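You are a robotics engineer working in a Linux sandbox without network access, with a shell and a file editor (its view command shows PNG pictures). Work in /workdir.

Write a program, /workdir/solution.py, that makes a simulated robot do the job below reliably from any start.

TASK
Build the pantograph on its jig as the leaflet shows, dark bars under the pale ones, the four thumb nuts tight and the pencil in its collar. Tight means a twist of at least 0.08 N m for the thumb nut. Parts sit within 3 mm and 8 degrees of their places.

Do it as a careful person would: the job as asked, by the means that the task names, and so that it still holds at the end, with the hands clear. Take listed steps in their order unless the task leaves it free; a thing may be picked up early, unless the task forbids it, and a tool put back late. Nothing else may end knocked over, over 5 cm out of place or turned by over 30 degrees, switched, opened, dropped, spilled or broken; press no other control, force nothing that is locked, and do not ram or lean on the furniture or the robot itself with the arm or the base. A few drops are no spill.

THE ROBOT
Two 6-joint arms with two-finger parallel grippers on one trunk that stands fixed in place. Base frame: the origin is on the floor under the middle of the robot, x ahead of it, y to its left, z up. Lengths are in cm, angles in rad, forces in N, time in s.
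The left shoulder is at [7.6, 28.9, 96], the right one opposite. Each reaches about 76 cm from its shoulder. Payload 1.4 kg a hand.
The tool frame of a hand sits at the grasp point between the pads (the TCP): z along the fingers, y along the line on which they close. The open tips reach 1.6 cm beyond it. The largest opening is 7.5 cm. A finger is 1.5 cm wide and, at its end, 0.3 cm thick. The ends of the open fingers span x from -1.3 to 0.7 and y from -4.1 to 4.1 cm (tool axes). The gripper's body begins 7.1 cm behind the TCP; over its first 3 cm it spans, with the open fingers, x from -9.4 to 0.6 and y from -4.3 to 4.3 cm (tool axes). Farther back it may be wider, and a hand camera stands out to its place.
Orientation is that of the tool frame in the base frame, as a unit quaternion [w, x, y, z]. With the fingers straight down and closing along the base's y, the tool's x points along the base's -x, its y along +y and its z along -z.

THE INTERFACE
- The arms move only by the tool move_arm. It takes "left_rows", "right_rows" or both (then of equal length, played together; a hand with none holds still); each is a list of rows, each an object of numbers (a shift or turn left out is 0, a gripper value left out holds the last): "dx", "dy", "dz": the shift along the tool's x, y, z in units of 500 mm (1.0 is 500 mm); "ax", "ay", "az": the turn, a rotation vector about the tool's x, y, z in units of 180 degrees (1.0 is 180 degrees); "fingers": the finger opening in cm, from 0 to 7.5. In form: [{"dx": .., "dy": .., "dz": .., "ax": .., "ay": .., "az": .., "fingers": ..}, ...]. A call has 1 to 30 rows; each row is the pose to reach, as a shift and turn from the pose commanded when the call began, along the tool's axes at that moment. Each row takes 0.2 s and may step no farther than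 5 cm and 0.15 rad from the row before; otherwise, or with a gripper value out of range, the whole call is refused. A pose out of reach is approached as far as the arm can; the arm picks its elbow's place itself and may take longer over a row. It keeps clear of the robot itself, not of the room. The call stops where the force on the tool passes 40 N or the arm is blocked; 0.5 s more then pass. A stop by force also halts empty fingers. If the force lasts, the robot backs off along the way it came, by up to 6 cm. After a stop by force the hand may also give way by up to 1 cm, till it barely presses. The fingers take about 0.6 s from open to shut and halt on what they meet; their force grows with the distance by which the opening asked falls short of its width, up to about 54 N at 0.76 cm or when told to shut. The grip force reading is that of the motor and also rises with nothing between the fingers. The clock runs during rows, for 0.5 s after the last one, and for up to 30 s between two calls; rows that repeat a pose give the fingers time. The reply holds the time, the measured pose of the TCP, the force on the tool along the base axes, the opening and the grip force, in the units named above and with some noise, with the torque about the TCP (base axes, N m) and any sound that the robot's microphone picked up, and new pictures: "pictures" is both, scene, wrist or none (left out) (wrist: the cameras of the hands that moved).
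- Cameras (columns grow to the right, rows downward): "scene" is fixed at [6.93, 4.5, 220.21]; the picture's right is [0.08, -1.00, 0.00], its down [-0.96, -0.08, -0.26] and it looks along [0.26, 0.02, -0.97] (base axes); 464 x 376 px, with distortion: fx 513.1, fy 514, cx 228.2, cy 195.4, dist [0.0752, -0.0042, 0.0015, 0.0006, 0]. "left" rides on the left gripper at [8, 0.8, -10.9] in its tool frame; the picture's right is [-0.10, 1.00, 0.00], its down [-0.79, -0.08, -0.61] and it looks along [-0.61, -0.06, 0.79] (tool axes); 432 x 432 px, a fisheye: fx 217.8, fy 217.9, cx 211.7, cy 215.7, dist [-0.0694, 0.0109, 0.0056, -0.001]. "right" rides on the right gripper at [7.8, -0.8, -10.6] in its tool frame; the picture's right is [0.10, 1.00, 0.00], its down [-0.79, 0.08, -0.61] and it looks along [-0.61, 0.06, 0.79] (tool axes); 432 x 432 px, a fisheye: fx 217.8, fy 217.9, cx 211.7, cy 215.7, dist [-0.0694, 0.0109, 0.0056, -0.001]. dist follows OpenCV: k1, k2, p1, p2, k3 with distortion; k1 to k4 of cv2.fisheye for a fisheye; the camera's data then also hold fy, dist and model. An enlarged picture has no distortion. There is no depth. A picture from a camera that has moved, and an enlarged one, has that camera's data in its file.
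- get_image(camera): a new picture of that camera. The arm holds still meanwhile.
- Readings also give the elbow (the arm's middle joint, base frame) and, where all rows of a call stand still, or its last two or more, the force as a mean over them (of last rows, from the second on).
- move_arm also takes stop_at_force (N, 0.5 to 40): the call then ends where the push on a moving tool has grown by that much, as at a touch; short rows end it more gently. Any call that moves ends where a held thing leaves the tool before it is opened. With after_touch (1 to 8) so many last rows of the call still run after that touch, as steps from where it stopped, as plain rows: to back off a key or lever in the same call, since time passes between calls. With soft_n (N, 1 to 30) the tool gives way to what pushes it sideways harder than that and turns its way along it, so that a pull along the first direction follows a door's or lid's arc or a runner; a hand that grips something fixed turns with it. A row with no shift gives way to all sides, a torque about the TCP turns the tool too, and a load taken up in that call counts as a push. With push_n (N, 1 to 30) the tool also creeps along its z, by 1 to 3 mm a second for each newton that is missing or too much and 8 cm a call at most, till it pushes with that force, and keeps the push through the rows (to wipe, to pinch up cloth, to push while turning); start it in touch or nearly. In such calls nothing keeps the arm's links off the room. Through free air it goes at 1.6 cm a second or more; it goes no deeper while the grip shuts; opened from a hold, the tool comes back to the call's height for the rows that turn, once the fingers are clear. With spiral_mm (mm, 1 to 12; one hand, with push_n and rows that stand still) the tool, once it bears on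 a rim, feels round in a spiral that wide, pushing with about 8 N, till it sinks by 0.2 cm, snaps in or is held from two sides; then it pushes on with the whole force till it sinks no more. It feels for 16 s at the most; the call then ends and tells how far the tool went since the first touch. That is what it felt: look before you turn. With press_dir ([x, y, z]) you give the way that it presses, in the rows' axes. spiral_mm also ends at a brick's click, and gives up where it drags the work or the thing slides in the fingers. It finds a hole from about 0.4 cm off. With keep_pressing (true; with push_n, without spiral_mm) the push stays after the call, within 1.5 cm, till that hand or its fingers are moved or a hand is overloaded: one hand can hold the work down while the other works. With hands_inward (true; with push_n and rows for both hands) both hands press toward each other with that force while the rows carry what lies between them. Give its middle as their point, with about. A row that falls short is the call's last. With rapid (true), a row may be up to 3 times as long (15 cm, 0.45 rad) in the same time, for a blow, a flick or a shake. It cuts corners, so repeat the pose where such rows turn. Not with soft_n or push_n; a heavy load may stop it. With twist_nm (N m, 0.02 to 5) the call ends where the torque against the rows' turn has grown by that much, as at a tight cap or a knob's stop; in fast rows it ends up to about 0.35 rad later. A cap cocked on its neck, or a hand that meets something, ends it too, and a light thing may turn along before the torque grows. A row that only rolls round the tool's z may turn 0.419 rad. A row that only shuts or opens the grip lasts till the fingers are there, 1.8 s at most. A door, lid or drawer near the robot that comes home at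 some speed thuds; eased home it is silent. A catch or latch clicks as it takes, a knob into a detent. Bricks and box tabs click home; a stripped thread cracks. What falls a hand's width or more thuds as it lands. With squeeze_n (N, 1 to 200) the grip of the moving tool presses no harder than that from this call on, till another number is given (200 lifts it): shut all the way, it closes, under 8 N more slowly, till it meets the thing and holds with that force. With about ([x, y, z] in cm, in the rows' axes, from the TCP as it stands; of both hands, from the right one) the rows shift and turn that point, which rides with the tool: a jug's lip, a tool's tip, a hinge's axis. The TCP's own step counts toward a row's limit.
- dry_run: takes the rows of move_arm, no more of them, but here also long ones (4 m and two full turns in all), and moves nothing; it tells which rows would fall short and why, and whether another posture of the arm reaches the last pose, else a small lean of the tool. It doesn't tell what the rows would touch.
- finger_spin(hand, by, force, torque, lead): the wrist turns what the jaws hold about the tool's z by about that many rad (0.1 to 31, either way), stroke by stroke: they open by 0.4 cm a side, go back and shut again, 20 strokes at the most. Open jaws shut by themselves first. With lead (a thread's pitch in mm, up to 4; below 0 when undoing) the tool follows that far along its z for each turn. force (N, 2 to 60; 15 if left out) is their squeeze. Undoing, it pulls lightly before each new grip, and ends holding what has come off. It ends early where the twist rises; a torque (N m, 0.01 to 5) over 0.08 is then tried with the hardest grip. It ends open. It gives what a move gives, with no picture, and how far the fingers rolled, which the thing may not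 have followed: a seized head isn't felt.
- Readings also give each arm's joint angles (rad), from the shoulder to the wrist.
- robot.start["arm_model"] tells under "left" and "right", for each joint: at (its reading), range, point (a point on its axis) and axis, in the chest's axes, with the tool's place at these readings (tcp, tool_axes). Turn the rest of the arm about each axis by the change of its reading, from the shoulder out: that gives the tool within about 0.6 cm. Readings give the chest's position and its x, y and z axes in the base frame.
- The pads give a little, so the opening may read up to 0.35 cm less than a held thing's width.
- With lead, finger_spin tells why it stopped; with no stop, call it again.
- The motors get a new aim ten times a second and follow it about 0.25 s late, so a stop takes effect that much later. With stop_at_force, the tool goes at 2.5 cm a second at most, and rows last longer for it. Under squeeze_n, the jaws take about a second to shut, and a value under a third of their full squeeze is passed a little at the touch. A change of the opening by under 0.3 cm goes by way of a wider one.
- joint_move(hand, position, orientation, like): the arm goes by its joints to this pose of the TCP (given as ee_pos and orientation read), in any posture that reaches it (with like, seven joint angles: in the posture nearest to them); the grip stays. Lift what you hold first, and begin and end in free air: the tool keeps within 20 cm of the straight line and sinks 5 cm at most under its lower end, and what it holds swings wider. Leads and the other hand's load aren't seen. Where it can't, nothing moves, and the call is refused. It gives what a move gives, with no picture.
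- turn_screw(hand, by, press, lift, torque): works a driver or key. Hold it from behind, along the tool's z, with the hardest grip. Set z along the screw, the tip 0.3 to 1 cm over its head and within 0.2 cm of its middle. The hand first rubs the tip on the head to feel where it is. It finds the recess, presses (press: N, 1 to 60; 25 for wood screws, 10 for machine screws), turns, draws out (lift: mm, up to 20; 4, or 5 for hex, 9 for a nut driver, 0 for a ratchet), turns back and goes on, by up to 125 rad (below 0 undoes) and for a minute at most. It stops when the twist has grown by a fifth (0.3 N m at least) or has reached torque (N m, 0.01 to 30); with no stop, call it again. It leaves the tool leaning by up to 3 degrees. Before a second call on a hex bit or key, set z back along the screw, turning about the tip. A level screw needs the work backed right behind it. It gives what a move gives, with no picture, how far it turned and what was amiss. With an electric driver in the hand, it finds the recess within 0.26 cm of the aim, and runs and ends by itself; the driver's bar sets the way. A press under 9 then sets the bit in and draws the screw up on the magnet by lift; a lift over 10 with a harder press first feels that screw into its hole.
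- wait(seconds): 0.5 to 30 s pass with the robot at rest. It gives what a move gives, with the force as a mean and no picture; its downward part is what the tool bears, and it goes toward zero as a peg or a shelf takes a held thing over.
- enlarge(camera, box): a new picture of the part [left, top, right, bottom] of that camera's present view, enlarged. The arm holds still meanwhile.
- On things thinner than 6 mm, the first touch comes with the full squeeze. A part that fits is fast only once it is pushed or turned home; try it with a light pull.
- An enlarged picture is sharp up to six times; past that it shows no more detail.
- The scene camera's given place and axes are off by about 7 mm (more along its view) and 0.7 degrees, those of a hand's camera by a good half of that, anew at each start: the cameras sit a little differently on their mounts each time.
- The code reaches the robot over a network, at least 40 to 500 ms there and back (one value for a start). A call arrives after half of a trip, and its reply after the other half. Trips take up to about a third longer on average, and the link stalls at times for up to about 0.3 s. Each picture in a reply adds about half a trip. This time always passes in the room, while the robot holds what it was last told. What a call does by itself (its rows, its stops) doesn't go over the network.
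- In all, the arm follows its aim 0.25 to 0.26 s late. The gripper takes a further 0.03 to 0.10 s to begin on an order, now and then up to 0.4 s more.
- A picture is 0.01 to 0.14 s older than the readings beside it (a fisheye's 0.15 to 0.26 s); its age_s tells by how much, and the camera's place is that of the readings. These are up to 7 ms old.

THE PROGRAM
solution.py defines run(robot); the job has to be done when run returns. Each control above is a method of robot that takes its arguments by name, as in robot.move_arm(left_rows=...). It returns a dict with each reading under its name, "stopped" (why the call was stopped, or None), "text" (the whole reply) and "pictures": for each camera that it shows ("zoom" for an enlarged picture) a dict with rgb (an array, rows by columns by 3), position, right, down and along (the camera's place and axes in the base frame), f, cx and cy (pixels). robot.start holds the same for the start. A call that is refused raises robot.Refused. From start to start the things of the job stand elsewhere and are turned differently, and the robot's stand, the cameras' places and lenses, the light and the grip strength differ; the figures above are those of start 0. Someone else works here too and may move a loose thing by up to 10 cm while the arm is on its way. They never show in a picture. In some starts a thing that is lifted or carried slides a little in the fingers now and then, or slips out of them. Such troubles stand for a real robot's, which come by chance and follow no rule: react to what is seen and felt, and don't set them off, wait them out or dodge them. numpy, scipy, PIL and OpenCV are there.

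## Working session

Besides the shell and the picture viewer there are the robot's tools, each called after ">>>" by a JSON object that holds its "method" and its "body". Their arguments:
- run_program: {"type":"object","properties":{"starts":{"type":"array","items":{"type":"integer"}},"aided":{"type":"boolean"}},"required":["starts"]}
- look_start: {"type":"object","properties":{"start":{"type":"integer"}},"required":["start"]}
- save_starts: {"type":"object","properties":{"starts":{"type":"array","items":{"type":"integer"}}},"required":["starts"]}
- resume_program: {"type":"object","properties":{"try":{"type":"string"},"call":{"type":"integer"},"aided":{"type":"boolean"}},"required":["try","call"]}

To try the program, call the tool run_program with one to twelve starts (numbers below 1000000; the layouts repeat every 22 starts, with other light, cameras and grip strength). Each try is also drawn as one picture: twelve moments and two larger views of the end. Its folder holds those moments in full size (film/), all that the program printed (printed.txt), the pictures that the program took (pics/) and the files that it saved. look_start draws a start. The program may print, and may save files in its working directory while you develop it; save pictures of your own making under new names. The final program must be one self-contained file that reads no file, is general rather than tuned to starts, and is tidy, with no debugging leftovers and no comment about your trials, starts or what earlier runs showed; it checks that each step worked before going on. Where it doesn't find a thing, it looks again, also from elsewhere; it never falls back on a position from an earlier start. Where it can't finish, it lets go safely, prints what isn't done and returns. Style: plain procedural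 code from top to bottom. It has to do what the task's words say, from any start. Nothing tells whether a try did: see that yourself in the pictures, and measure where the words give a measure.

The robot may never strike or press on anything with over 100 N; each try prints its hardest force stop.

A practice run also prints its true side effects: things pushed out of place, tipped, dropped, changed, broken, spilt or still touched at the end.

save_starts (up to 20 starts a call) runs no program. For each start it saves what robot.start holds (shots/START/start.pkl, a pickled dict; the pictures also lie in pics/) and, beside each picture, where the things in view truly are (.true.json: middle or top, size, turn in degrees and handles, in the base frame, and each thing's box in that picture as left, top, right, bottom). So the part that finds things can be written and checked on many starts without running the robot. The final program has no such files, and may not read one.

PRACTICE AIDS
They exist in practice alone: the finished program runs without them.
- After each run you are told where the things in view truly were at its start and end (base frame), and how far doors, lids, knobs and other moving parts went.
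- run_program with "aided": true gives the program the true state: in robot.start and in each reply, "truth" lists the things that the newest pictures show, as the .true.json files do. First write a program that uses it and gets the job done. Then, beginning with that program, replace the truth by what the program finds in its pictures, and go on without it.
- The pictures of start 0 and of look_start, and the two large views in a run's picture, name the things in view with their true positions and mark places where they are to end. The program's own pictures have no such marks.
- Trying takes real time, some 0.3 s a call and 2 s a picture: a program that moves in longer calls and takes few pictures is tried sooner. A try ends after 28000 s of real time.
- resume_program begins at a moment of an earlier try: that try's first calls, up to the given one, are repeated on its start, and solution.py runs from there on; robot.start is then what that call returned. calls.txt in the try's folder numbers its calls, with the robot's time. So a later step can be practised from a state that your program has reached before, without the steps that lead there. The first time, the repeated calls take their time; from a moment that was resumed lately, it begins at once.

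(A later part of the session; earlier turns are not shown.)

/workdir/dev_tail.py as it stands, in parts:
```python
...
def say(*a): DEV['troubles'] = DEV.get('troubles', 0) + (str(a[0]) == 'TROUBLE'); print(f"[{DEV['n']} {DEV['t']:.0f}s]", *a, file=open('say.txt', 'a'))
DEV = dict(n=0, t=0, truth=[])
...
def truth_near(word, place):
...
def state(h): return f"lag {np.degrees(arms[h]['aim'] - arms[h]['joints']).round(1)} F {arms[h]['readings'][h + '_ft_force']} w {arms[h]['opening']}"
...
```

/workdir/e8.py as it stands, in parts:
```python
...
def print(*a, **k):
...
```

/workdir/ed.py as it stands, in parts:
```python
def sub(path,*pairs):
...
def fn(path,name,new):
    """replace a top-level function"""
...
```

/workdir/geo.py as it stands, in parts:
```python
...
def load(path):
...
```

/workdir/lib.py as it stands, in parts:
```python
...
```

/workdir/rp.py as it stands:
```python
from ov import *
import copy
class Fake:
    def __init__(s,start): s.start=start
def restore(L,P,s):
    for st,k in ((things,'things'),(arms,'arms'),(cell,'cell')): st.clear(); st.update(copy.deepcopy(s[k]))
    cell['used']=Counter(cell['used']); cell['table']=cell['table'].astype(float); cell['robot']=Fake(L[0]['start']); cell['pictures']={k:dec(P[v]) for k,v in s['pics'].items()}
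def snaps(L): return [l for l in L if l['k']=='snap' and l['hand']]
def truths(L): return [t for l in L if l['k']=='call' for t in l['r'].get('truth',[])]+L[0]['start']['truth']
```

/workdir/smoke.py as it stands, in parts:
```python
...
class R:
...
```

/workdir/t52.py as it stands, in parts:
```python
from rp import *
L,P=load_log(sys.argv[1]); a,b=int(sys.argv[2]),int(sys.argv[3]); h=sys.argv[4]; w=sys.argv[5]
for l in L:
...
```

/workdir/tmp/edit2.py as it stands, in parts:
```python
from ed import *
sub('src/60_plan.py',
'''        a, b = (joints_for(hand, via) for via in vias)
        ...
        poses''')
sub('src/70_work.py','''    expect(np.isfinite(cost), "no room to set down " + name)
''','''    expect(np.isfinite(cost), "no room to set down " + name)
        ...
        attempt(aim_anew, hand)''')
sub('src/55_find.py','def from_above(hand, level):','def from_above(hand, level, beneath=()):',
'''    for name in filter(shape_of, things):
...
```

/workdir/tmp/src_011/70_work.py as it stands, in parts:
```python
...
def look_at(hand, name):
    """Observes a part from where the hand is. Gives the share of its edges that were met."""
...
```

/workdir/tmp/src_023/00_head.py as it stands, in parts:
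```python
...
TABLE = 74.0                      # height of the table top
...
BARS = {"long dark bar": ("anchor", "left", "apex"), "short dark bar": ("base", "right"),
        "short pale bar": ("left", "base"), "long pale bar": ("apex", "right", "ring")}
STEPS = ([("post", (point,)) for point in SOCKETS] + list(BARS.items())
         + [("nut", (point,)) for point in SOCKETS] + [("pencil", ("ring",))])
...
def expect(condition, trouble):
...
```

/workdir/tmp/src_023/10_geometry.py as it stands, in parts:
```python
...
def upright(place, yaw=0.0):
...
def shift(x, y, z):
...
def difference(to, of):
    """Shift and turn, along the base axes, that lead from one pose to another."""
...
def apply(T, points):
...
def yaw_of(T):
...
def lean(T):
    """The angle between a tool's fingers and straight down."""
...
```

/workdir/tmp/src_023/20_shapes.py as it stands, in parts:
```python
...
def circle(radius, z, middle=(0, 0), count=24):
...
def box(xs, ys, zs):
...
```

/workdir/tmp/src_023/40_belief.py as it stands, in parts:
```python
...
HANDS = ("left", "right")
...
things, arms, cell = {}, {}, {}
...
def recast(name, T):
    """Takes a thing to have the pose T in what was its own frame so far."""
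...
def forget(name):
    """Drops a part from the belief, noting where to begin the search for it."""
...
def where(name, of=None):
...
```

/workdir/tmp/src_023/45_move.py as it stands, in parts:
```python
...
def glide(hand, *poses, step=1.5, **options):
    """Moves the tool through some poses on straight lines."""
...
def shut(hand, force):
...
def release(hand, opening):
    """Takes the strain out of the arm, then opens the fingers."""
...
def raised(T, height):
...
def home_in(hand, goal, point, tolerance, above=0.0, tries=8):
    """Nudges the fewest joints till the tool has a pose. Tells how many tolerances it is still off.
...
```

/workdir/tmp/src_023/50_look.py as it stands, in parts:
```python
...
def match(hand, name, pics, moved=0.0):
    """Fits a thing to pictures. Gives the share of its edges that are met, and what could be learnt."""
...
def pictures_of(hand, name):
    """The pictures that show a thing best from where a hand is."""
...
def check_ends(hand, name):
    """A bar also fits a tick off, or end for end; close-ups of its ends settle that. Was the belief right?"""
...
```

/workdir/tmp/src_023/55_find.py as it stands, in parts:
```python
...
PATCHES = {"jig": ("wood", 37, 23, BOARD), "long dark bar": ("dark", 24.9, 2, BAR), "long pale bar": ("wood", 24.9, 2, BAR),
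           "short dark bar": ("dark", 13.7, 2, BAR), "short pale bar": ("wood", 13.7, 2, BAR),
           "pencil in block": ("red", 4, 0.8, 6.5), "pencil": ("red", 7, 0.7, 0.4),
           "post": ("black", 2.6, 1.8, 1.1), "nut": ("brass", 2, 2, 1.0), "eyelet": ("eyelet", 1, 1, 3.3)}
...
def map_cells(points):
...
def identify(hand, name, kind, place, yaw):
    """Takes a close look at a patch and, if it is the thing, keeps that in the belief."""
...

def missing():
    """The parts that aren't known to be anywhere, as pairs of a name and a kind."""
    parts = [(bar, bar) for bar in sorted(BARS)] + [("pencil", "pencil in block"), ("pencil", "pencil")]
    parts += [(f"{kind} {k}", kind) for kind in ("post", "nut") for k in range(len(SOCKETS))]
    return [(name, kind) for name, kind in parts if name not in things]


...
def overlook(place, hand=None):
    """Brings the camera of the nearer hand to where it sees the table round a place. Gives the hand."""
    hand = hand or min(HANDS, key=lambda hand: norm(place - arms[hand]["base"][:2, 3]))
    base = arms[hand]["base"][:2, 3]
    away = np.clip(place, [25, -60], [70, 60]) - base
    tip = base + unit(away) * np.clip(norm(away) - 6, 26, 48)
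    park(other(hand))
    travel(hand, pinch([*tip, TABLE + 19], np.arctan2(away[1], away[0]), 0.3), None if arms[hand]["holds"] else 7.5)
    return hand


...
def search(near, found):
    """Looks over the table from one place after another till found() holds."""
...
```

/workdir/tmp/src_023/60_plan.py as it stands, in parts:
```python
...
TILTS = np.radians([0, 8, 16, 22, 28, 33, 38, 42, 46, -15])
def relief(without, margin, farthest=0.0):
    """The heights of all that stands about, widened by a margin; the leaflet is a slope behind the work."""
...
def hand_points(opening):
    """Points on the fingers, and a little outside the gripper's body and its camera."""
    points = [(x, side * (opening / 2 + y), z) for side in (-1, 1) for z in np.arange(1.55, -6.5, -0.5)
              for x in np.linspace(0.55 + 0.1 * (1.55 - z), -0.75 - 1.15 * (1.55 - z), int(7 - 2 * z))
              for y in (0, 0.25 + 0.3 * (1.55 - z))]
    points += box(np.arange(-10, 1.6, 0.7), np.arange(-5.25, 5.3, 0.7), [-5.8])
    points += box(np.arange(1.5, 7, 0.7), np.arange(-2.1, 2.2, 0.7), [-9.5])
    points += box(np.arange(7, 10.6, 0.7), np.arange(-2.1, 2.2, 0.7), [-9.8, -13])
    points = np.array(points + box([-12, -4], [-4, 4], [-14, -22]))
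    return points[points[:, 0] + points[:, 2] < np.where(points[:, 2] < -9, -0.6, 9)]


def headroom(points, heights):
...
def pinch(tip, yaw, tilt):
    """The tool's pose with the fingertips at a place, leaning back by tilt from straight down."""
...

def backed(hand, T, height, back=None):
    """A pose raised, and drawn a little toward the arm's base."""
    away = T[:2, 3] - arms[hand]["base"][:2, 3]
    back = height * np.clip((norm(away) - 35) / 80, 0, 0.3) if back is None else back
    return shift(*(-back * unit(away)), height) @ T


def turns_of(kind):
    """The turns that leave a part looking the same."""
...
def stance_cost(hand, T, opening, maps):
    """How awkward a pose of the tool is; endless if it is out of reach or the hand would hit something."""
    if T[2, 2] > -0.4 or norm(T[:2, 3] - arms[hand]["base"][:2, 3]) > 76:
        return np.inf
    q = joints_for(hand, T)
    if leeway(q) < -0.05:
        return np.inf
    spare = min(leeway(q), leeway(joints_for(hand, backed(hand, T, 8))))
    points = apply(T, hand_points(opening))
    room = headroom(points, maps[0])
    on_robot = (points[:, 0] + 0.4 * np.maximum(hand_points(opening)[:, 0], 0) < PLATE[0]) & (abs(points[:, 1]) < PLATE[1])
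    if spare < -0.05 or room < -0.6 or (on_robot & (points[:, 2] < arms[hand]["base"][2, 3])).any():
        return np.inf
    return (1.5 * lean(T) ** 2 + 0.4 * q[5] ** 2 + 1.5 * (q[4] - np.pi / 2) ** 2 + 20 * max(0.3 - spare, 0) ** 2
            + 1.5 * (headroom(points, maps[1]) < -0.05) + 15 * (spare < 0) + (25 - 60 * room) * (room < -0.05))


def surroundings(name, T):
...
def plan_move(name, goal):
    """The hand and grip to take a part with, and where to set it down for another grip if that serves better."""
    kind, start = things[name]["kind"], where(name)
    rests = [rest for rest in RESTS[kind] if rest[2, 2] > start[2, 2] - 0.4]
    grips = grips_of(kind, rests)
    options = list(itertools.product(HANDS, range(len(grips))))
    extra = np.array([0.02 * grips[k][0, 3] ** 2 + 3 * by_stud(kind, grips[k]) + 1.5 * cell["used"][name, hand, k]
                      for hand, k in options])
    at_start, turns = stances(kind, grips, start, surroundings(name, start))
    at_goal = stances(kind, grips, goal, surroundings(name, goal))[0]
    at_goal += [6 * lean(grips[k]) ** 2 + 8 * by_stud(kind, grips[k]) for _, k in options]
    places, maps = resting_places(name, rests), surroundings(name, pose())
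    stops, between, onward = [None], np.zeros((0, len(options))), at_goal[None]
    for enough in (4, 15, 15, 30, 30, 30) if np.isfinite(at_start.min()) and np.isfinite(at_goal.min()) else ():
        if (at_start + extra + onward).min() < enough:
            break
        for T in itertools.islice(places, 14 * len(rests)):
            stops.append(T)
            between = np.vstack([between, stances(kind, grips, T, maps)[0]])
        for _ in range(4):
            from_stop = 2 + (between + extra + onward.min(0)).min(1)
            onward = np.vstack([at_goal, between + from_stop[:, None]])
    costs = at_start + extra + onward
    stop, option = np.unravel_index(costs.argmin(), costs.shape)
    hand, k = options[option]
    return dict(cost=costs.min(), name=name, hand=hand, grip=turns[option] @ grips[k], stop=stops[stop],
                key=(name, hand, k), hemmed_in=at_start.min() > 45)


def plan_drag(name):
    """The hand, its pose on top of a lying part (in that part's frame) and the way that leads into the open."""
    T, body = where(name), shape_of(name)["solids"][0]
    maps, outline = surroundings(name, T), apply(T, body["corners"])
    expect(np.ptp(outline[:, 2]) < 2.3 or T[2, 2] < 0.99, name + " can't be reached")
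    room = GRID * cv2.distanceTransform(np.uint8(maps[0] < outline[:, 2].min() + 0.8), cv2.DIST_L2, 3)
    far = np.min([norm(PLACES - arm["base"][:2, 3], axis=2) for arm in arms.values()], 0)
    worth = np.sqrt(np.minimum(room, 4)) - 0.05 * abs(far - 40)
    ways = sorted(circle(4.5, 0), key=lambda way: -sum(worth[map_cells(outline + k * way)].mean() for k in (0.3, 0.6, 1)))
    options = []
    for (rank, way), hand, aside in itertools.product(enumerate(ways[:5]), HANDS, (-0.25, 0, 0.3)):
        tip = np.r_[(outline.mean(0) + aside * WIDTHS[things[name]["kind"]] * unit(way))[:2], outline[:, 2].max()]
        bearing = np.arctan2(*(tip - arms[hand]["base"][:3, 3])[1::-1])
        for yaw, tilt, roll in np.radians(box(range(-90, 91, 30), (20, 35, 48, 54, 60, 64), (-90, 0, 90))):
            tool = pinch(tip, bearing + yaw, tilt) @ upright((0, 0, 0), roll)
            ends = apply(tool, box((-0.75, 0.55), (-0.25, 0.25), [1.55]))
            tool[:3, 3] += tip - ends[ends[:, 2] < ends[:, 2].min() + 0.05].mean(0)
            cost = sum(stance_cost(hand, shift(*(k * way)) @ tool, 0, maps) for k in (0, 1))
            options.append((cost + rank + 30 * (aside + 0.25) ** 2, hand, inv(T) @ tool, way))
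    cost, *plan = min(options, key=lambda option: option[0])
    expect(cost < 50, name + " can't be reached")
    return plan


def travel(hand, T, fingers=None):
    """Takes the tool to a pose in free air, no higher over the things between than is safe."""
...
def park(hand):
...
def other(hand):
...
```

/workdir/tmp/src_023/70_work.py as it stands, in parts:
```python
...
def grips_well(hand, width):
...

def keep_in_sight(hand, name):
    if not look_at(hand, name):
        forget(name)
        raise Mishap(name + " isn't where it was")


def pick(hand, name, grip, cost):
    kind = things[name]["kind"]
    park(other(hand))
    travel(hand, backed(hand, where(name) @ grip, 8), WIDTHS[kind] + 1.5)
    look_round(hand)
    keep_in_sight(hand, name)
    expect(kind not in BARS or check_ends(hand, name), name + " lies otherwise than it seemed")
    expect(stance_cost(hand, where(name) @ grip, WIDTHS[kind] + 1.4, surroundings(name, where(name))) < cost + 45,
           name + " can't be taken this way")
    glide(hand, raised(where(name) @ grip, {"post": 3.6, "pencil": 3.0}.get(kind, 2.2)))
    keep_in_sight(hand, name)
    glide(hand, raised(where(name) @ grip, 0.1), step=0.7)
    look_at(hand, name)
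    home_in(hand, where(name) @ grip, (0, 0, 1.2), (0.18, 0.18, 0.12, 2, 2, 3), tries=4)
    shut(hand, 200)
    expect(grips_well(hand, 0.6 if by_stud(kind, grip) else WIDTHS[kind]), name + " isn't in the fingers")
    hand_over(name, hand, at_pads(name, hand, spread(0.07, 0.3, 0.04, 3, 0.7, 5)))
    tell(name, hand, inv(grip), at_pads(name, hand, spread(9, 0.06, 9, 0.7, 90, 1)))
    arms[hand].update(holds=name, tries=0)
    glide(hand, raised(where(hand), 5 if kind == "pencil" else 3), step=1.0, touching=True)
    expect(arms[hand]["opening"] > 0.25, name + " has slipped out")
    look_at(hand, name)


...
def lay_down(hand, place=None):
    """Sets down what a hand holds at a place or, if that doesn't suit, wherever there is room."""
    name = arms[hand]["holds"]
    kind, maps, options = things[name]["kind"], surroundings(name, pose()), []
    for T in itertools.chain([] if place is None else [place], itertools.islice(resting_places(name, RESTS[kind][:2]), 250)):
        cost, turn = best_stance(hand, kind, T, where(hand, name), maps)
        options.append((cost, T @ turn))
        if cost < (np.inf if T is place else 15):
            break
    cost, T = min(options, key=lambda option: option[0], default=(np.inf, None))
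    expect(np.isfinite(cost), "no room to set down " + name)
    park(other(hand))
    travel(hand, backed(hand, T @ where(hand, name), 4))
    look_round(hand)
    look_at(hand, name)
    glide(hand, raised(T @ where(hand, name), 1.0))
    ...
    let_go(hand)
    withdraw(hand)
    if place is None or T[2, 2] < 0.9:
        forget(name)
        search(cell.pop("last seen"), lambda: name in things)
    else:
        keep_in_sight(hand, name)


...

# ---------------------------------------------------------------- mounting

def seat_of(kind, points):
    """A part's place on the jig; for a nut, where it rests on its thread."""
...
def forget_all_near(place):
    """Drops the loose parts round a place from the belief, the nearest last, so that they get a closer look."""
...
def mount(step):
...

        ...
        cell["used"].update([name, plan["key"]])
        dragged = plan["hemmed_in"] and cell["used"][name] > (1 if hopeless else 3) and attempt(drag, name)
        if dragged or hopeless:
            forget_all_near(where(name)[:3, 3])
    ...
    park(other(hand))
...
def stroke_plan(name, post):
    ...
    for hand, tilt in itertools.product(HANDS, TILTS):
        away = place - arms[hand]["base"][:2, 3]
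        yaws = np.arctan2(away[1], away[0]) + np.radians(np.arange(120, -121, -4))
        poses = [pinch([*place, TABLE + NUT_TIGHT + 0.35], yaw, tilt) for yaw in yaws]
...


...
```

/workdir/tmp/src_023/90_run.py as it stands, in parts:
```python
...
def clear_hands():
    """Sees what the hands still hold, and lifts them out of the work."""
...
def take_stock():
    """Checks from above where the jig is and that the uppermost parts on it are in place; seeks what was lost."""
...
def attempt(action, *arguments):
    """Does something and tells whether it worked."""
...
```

View /workdir/tmp/a.png

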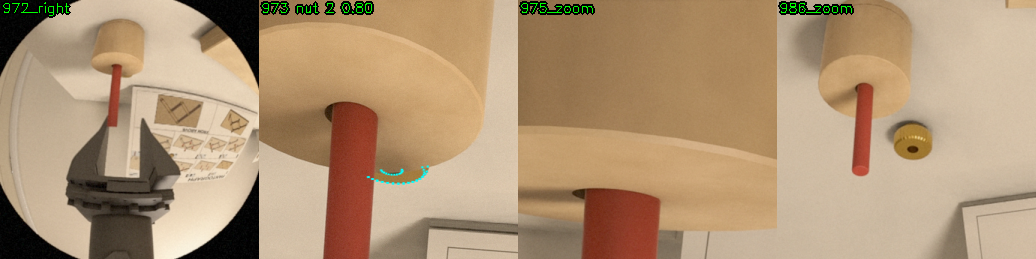

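```bash
cd /workdir && python3 t52.py 023_start175 88 103 right post | cut -c1-170; python3 t52.py 023_start171 1066 1079 right nut | grep -v "^[0-9]* \[" | cut -c1-170;  python3 ov.py 023_start163 4 0.6 r46 46:nut r785 785:nut
```

```text
88 F [1.2, -0.1, 0.4] w 1.49
88 tip [52.84 -3.11 77.76] lean 15.2 lag [-0.1 -0.4  1.9 -1.6 -0.3  0.2] q [0.5  1.31 0.45 1.1  1.66 0.59]
89 F [2.1, 1.0, 0.7] w 1.49
89 tip [53.24 -2.8  78.49] lean 16.3 lag [-0.2 -0.6  1.3 -1.1 -0.3  0.2] q [0.5  1.3  0.42 1.1  1.66 0.59]
90 F [-2.7, -0.4, -0.2] w 1.49
90 tip [53.63 -2.77 78.6 ] lean 17.1 lag [ 0.  -0.2  0.5 -0.1 -0.1 -0.2] q [0.5  1.29 0.44 1.08 1.66 0.57]
91 F [4.0, 1.0, 2.1] w 1.49
91 tip [52.49 -3.29 76.57] lean 14.2 lag [-0.1 -1.3  1.2 -1.5 -0.3  0.5] q [0.5  1.32 0.46 1.09 1.66 0.59]
92 [([54.2, -3.0, 77.5], 1), ([61.4, 0.6, 76.3], 0)]
93 F [-3.4, -1.2, 0.5] w 1.49
93 tip [53.96 -2.69 79.87] lean 18.0 lag [-0.   1.4 -0.5  0.6 -0.3  0.3] q [0.5  1.29 0.41 1.12 1.66 0.59]
94 F [-2.2, -0.5, -0.5] w 1.49
94 tip [53.29 -2.99 77.21] lean 15.8 lag [-0.  -0.5  1.1 -0.1 -0.1 -0.3] q [0.5  1.3  0.48 1.08 1.65 0.57]
95 F [0.2, 0.4, -0.7] w 1.49
95 tip [52.82 -3.25 77.43] lean 14.9 lag [-0.1 -0.5 -1.5  0.1 -0.3  0.4] q [0.5  1.3  0.47 1.1  1.65 0.58]
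96 F [3.9, 2.8, 0.1] w 1.49
96 tip [53.36 -2.94 77.57] lean 16.0 lag [-0.1 -1.  -0.2  0.1 -0.2  0.3] q [0.5  1.3  0.46 1.09 1.65 0.58]
97 F [2.3, 1.6, -1.5] w 1.49
97 tip [52.8  -3.22 77.52] lean 14.7 lag [-0.2 -1.4  0.8 -1.5 -0.3  0.3] q [0.5  1.31 0.44 1.12 1.65 0.58]
98 [([53.5, -3.3, 78.4], 2), ([61.4, 0.6, 76.3], 0)]
99 F [2.5, 0.6, 4.5] w 1.49
99 tip [52.74 -3.19 77.28] lean 14.4 lag [-0.1  0.   1.1 -0.4 -0.2  0.2] q [0.5  1.33 0.42 1.13 1.65 0.58]
100 F [-4.9, -2.4, 8.9] w 1.49
100 tip [52.82 -3.17 76.82] lean 14.2 lag [-0.2  3.9 -5.4  1.2  0.4 -0.4] q [0.5  1.37 0.37 1.15 1.65 0.58]
101 F [-11.4, -5.8, 12.7] w 1.49
101 tip [52.13 -3.57 75.93] lean 12.6 lag [-0.2  3.9 -3.5  0.   0.3 -0.2] q [0.5  1.38 0.36 1.17 1.66 0.57]
102 [([53.5, -3.4, 78.3], 1), ([61.4, 0.6, 76.3], 0)]
103 F [1.4, 0.9, -0.7] w 1.49
103 tip [51.48 -3.79 79.34] lean 12.2 lag [-0.1 -0.2 -4.6  0.9  0.3 -0.1] q [0.5  1.34 0.35 1.26 1.66 0.59]Traceback (most recent call last):
  File "/workdir/t52.py", line 9, in <module>
    else: print(l['n'],[(t['centre'],t['tilt']) for t in r.get('truth',[]) if w in t['name'] and norm(np.subtract(t['centre'],r[h+'_ee_pos'] if h+'_ee_pos' in r else T[:3,3]))<18])
                                                                                                                                                                      ^
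NameError: name 'T' is not defined
```

View /workdir/tmp/a.png

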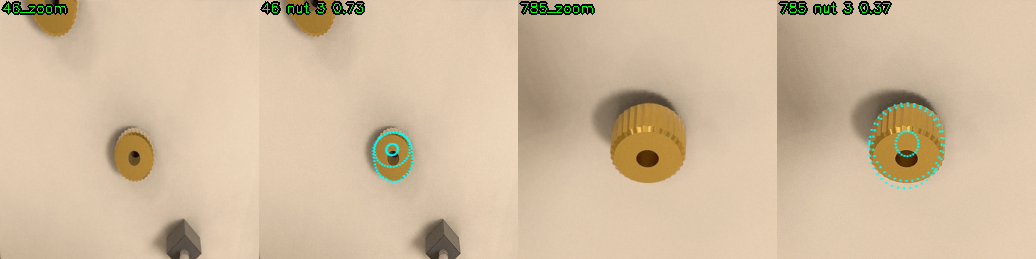

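```bash
cd /workdir && cat > t54.py <<'EOF'
import re,glob,sys,pickle,numpy as np
rows=[]
for d in sorted(sum([glob.glob(f'runs/{r}_*') for r in sys.argv[1:]],[])):
    L=pickle.load(open(d+'/log.pkl','rb')); S={l['n']:l for l in L if l['k']=='send'}; cur=None
    for l in open(d+'/say.txt'):
        m=re.match(r'\[(\d+) ',l)
        if not m: continue
        n=int(m[1])
        if 'PLAN' in l: kind=re.search(r"PLAN \('(.*?)'",l)[1]; cur=None
        if 'lowered' in l:
            if cur is None: s=S[n]; cur=[d[5:],n,kind.split()[-1],s['q'][2],np.degrees(np.arccos(-s['T'][2,2])),0]; rows.append(cur)
            cur[5]+=1
pickle.dump(rows,open('tmp/rows.pkl','wb'))
for lo,hi in ((0,.55),(.55,.65),(.65,.75),(.75,.85),(.85,1),(1,1.3),(1.3,4)):
    r=[x for x in rows if lo<=x[3]<hi]; print('elbow',lo,hi,len(r),'retries',[(x[2][0],x[5]) for x in r if x[5]>1])
for lo,hi in ((0,12),(12,25),(25,35),(35,45),(45,90)):
    r=[x for x in rows if lo<=x[4]<hi]; print('tilt',lo,hi,len(r),'retries',[(x[2][0],x[5]) for x in r if x[5]>1])
print([(x[0],x[1],x[2],round(float(x[3]),2),round(x[4])) for x in rows if x[3]<.65])
EOF
python3 t54.py 019 023; sed -i 's/^L,P=load_log/T=pose(); L,P=load_log/' t52.py; python3 t52.py 023_start171 1066 1079 right nut | grep -v "^[0-9]* \[" | cut -c1-170; grep -h "PLAN ('nut" runs/019_start127/say.txt | cut -c1-150; grep -h "PLAN" runs/023_start175/say.txt | head -2 | cut -c1-150
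```

```text
elbow 0 0.55 4 retries [('p', 5)]
elbow 0.55 0.65 6 retries []
elbow 0.65 0.75 17 retries [('p', 2), ('p', 2)]
elbow 0.75 0.85 37 retries [('b', 2), ('p', 2), ('p', 2)]
elbow 0.85 1 53 retries [('n', 2), ('n', 2), ('b', 12)]
elbow 1 1.3 72 retries [('b', 12), ('b', 12), ('n', 12), ('n', 10)]
elbow 1.3 4 123 retries [('n', 2), ('n', 12), ('p', 3), ('p', 2)]
tilt 0 12 159 retries [('b', 2), ('b', 12), ('b', 12), ('b', 12), ('n', 12), ('n', 10), ('p', 2)]
tilt 12 25 92 retries [('n', 2), ('n', 2), ('p', 2), ('p', 2), ('n', 2), ('n', 12), ('p', 2), ('p', 3), ('p', 5)]
tilt 25 35 50 retries [('p', 2)]
tilt 35 45 9 retries []
tilt 45 90 2 retries []
[('019_start121', 110, 'post', 0.6, 7), ('019_start121', 810, 'nut', 0.52, 32), ('019_start121', 997, 'pencil', 0.64, 57), ('019_start127', 133, 'post', 0.51, 14), ('023_start161', 323, 'bar', 0.62, 1), ('023_start161', 876, 'pencil', 0.56, 32), ('023_start164', 147, 'post', 0.62, 15), ('023_start167', 293, 'bar', 0.57, 22), ('023_start171', 126, 'post', 0.55, 14), ('023_start175', 99, 'post', 0.42, 14)]
1067 F [0.3, -0.6, -0.3] w 3.67
1067 tip [ 73.55 -37.86  82.25] lean 53.0 lag [ 0.1 -0.2  0.  -0.3 -0.3 -0.4] q [-0.12  1.13  0.91  0.23  1.54 -0.05]
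1070 F [0.9, 0.2, 1.7] w 3.67
1070 tip [ 76.13 -37.98  77.78] lean 53.8 lag [ 0.3  1.1 -0.1 -0.2 -0.4 -0.6] q [-0.12  1.4   0.56  0.3   1.54 -0.06]
1072 F [0.1, 0.0, 1.2] w 3.67
1072 tip [ 76.27 -37.61  75.27] lean 54.0 lag [ 0.2  0.5  0.6 -0.5  0.4  0.3] q [-0.11  1.45  0.56  0.25  1.57 -0.03]
1074 F [-2.2, 0.1, 1.2] w 3.67
1074 tip [ 76.52 -37.42  75.24] lean 55.5 lag [ 0.1  1.2 -0.2 -0.4  0.2  0.2] q [-0.1   1.43  0.61  0.18  1.61 -0.  ]
1075 F [-1.9, 0.1, 1.2] w 3.67
1075 tip [ 76.74 -37.53  75.36] lean 56.5 lag [ 0.1  0.7  0.9 -0.6  0.5  0.2] q [-0.1   1.43  0.63  0.15  1.61 -0.  ]
1076 F [1.1, 0.2, 0.9] w 3.67
1076 tip [ 76.69 -37.51  75.36] lean 56.6 lag [ 0.1  0.8  0.8 -0.7  0.3 -0.4] q [-0.1   1.42  0.65  0.14  1.61 -0.01]
1077 F [-1.8, 0.6, 1.4] w 3.67
1077 tip [ 76.63 -37.5   74.94] lean 57.0 lag [ 0.1  0.6  0.3  0.1  0.3 -0.1] q [-0.1   1.42  0.68  0.1   1.61 -0.01]
1078 F [-0.5, 0.7, 0.5] w 2.05
1078 tip [ 76.62 -37.53  74.93] lean 57.1 lag [ 0.1  0.7  0.2  0.2  0.3 -0.2] q [-0.1   1.42  0.68  0.1   1.61 -0.01]
1079 F [2.4, 0.0, -0.1] w 2.05
1079 tip [ 76.32 -37.47  76.66] lean 55.9 lag [ 0.1 -2.1  0.9 -0.3  0.2  0.3] q [-0.1   1.37  0.69  0.16  1.61 -0.01]
[441 794s] PLAN ('nut', ('apex',)) ('nut 0', 'right', 4) 2.2 tilt 28.0 [0.219 0.38  2.021] None
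[612 1255s] PLAN ('nut', ('left',)) ('nut 3', 'right', 3) 1.3 tilt 22.0 [-0.256  0.256  2.04 ] None
[753 1634s] PLAN ('nut', ('right',)) ('nut 1', 'right', 6) 4.0 tilt 38.0 [0.289 0.501 1.949] None
[875 1916s] PLAN ('nut', ('base',)) ('nut 2', 'left', 0) inf tilt 0.0 [-0.1   0.    1.95] None
[885 1932s] PLAN ('nut', ('base',)) ('nut 2', 'right', 12) 76.5 tilt 53.0 [0.336 1.253 1.752] [45. -4. 76.  0.  0.  0.]
[896 1962s] PLAN ('nut', ('base',)) ('nut 2', 'right', 17) 60.5 tilt 53.0 [0.548 1.175 1.752] [45. -4. 76.  0.  0.  0.]
[919 2022s] PLAN ('nut', ('base',)) ('nut 2', 'right', 1) 0.2 tilt 8.0 [0.05  0.187 2.011] None
[61 125s] PLAN ('post', ('apex',)) ('post 1', 'right', 2) 1.3 tilt 16.0 [ 0.288 -0.     2.94 ] None
[121 245s] PLAN ('post', ('apex',)) ('post 2', 'right', 3) 1.6 tilt 22.0 [0.    0.362 2.94 ] None
```

```bash
cd /workdir && cat > tmp/edit3.py <<'EOF'
from ed import *
sub('src/60_plan.py',
'''np.arange(-5.25, 5.3, 0.7), [-5.8])
''','''np.arange(-5.25, 5.3, 0.7), [-5.8])
    points += box([0.6], np.arange(-4.55, 4.6, 0.7), np.arange(-9.5, -6, 0.7))
''',
'''20 * max(0.3 - spare, 0) ** 2
            + 1.5 * (headroom(points, maps[1]) < -0.05) + 15 * (spare < 0) + (25 - 60 * room) * (room < -0.05))
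''','''20 * max(0.3 - spare, 0) ** 2
            + 10 * max(0.95 - q[2], 0) ** 2 + 15 * (spare < 0)
            + 1.5 * (headroom(points, maps[1]) < -0.05) + (25 - 60 * room) * (room < -0.05))
''',
'hemmed_in=at_start.min() > 45)','to_grip=at_start.min())',
'''        bearing = np.arctan2(*(tip - arms[hand]["base"][:3, 3])[1::-1])
''','', 'pinch(tip, bearing + yaw, tilt)','pinch(tip, bearing(hand, tip) + yaw, tilt)',
'''def backed(''','''def nearer_hand(place):
    return min(HANDS, key=lambda hand: norm(place[:2] - arms[hand]["base"][:2, 3]))


def bearing(hand, place):
    """The direction from an arm's base to a place."""
    return np.arctan2(*(place[:2] - arms[hand]["base"][:2, 3])[::-1])


def backed(''')
sub('src/55_find.py','''    hand = hand or min(HANDS, key=lambda hand: norm(place - arms[hand]["base"][:2, 3]))
''','''    hand = hand or nearer_hand(place)
''',
'''def missing():''','''def check_rest(hand, name):
    """From some sides a small part fits more ways than one, so a poor or odd fit is made anew. Was the belief right?"""
    T, kind = where(name), things[name]["kind"]
    if T[2, 2] > 0.9 and match(hand, name, pictures_of(hand, name))[0] > 0.6:
        return True
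    middle = apply(T, (0, 0, PATCHES[kind][3]))
    return identify(hand, name, kind, middle, yaw_of(T)) and where(name)[:3, 2] @ T[:3, 2] > 0.9


def missing():''')
sub('src/70_work.py','''    if place is None or T[2, 2] < 0.9:
        forget(name)
        search(cell.pop("last seen"), lambda: name in things)
    else:
        keep_in_sight(hand, name)
''','''    keep_in_sight(hand, name)
''',
'''        away = place - arms[hand]["base"][:2, 3]
        yaws = np.arctan2(away[1], away[0]) + np.radians''','''        yaws = bearing(hand, place) + np.radians''')
EOF
PYTHONPATH=. python3 tmp/edit3.py; python3 - <<'EOF'
import re,glob,numpy as np
out={'post':[],'nut':[]}
for d in glob.glob('/workdir/runs/02[23]_*')+glob.glob('/workdir/runs/019_*'):
    want=None
    for l in open(d+'/say.txt'):
        m=re.search(r"PLAN \('(post|nut)'.*\('((?:post|nut) \d)', '\w+', (\d+)",l)
        if m: want=m
        elif want and 'obs' in l and want[2] in l:
            met=max(map(float,re.search(r'met \[(.*?)\]',l)[1].split())); out[want[1]].append((met,d[-12:],l.split()[0],want[3])); want=None
for k,v in out.items(): print(k,len(v),np.percentile([x[0] for x in v],[5,10,25,50]),[x for x in sorted(v) if .3<x[0]<.66])
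EOF
```

```text
post 167 [0.6  0.64 0.72 0.77] [(0.41, '022_start144', '[98', '38'), (0.56, '022_start135', '[140', '0'), (0.57, '023_start157', '[147', '0'), (0.58, '022_start132', '[139', '0'), (0.58, '023_start157', '[174', '9'), (0.59, '022_start135', '[171', '9'), (0.59, '023_start175', '[198', '0'), (0.6, '022_start139', '[99', '9'), (0.6, '023_start161', '[105', '9'), (0.61, '019_start114', '[154', '1'), (0.61, '019_start127', '[192', '1'), (0.61, '023_start154', '[154', '0'), (0.62, '022_start144', '[119', '0'), (0.62, '023_start175', '[248', '0'), (0.64, '019_start130', '[116', '0'), (0.64, '022_start132', '[160', '1'), (0.64, '022_start145', '[127', '0'), (0.65, '019_start116', '[193', '0'), (0.65, '019_start121', '[120', '0'), (0.65, '023_start155', '[175', '0')]
nut 173 [0.68 0.69 0.71 0.73] [(0.46, '023_start163', '[785', '35'), (0.53, '022_start142', '[760', '20'), (0.6, '022_start142', '[888', '9')]
```

```bash
cd /workdir && cat > tmp/edit4.py <<'EOF'
from ed import *
fn('src/55_find.py','check_rest','''def check_rest(hand, name):
    """From some sides a small part fits more ways than one, so a poor or odd fit is made anew. Was the belief right?"""
    T, kind = where(name), things[name]["kind"]
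    if kind == "pencil" or (T[2, 2] > 0.9 and match(hand, name, pictures_of(hand, name))[0] > 0.55):
        return True
    forget(name)
    expect(identify(hand, name, kind, apply(T, (0, 0, PATCHES[kind][3])), yaw_of(T)), name + " isn't where it was")
    recast(name, max(turns_of(kind), key=lambda turn: np.trace(inv(T) @ where(name) @ turn)))
    return where(name)[:3, 2] @ T[:3, 2] > 0.9
''')
sub('src/70_work.py','''    expect(kind not in BARS or check_ends(hand, name), name''','''    expect(check_ends(hand, name) if kind in BARS else check_rest(hand, name), name''',
'''# ---------------------------------------------------------------- mounting
''','''def shift_block(name):
    """Slides the pencil's block a little aside, once, if it stands between a part and the arm. Tells whether it did."""
    if "block" not in things or name == "pencil" or cell["used"]["block"]:
        return False
    place = where(name)[:3, 3]
    hand = nearer_hand(place)
    line = upright(place, bearing(hand, place))
    beyond, beside, _ = apply(inv(line), where("block")[:3, 3])
    way = shift(*(3.5 * np.sign(beside) * line[:3, 1]))
    maps = [relief(["block", "pencil"], margin, place[0]) for margin in (0.25, 1.0)]

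    def at(tilt, height=0.0):
        return pinch(where("block")[:3, 3] + [0, 0, 2.4 + height], bearing(hand, where("block")[:3, 3]), tilt)

    cost, tilt = min((stance_cost(hand, at(tilt), 6.2, maps) + stance_cost(hand, way @ at(tilt), 6.2, maps), tilt) for tilt in TILTS)
    if not (-16 < beyond < 0 and abs(beside) < 6 and cost < 25):
        return False
    park(other(hand))
    travel(hand, at(tilt, 8), 6.2)
    for height in (2.5, 0):
        expect(look_at(hand, "block"), "the pencil's block isn't where it was")
        glide(hand, at(tilt, height), step=1.0)
    home_in(hand, at(tilt), (0, 0, 1.2), (0.3, 0.3, 0.3, 3, 3, 4), tries=3)
    shut(hand, 20)
    expect(grips_well(hand, 4.4), "the pencil's block isn't in the fingers")
    cell["used"]["block"] = 1
    glide(hand, way @ where(hand), step=0.4, touching=True)
    say('BLOCK', way[:3, 3], state(hand))
    release(hand, 6.2)
    glide(hand, raised(where(hand), 8))
    forget_all_near(where("block")[:3, 3])
    return True


# ---------------------------------------------------------------- mounting
''',
'''        dragged = plan["hemmed_in"] and cell["used"][name] > (1 if hopeless else 3) and attempt(drag, name)
''','''        expect(plan["to_grip"] < 15 or not shift_block(name), "the pencil's block was in the way of " + name)
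        dragged = plan["to_grip"] > 45 and cell["used"][name] > (1 if hopeless else 3) and attempt(drag, name)
''')
EOF
PYTHONPATH=. python3 tmp/edit4.py; sed -n '/^def forget_all_near/,/^def mount/p' src/70_work.py
```

```text
def forget_all_near(place):
    """Drops the loose parts round a place from the belief, the nearest last, so that they get a closer look."""
    loose = [(norm(where(name)[:3, 3] - place), name) for name, thing in things.items()
             if thing["kind"] in WIDTHS and thing["carrier"] is None]
    for distance, name in sorted(loose, reverse=True):
        if distance < 12:
            forget(name)


def mount(step):
```

```bash
cd /workdir && cat > tmp/edit5.py <<'EOF'
from ed import *
sub('src/70_work.py','''    if "block" not in things or name == "pencil" or cell["used"]["block"]:''','''    if not {"block", "pencil"} <= set(things) - {name} or cell["used"]["block"]:''',
'''    if not (-16 < beyond < 0 and abs(beside) < 6 and cost < 25):
''','''    free = maps[0][map_cells(apply(way @ where("block"), circle(2.2, 0)))].max() < TABLE + 0.1
    if not (-16 < beyond < 0 and abs(beside) < 6 and cost < 25 and free):
''',
'''    forget_all_near(where("block")[:3, 3])
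''','''    forget("pencil")
    search(cell.pop("last seen"), lambda: "pencil" in things)
''',
'''        expect(plan["to_grip"] < 15 or not shift_block(name), "the pencil's block was in the way of " + name)
''','''        if plan["to_grip"] > 15 and shift_block(name):
            return None
''')
EOF
PYTHONPATH=. python3 tmp/edit5.py; cat > e9.py <<'EOF'


# ---- DEV: far nuts, block shift, check_rest
def one(n):
    for _ in range(4):
        if n not in things: take_stock()
        p = plan_move(n, where('jig') @ seat_of(things[n]['kind'], ('base',)))
        say('PLAN', n, p['key'], round(p['cost'], 1), round(p['to_grip'], 1), np.degrees(lean(where(n) @ p['grip'])).round())
        cell['used'].update([n, p['key']])
        if p['to_grip'] > 15 and shift_block(n): continue
        if np.isinf(p['cost']): return
        if attempt(pick, p['hand'], n, p['grip'], p['cost']):
            say('PICKED', state(p['hand']), arms[p['hand']]['joints'], truth_near(things[n]['kind'], where(n)[:3, 3]), where(n)[:3, 3]); return lay_down(p['hand'], p['stop'])
        clear_hands(); take_stock()
def build():
    global match
    d = lambda n: min(norm(where(n)[:2, 3] - arms[h]['base'][:2, 3]) for h in HANDS) + 50 * (where(n)[2, 2] < 0.9)
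    one(max([n for n in things if n.startswith('nut')], key=d))
    keep = check_rest
    def forced(hand, name):
        global match
        m = match
        def once(*a, **k):
            global match
            match = m; return (0,)
        match = once; T = where(name); out = keep(hand, name); match = m
        say('REST', name, out, difference(where(name), T)); return out
    globals()['check_rest'] = forced
    one(min([n for n in things if n.startswith('post')], key=lambda n: abs(d(n) - 40)))
    cell['mounted'].update(dict.fromkeys(STEPS, 0)); cell['tight'].add(0)
EOF
./mk.sh e9.py && python3 smoke.py && (python3 t8.py $(seq 0 21) > tmp/t8.txt 2>&1 &) ; sleep 1
```

```text
smoke ok after 69 calls
```

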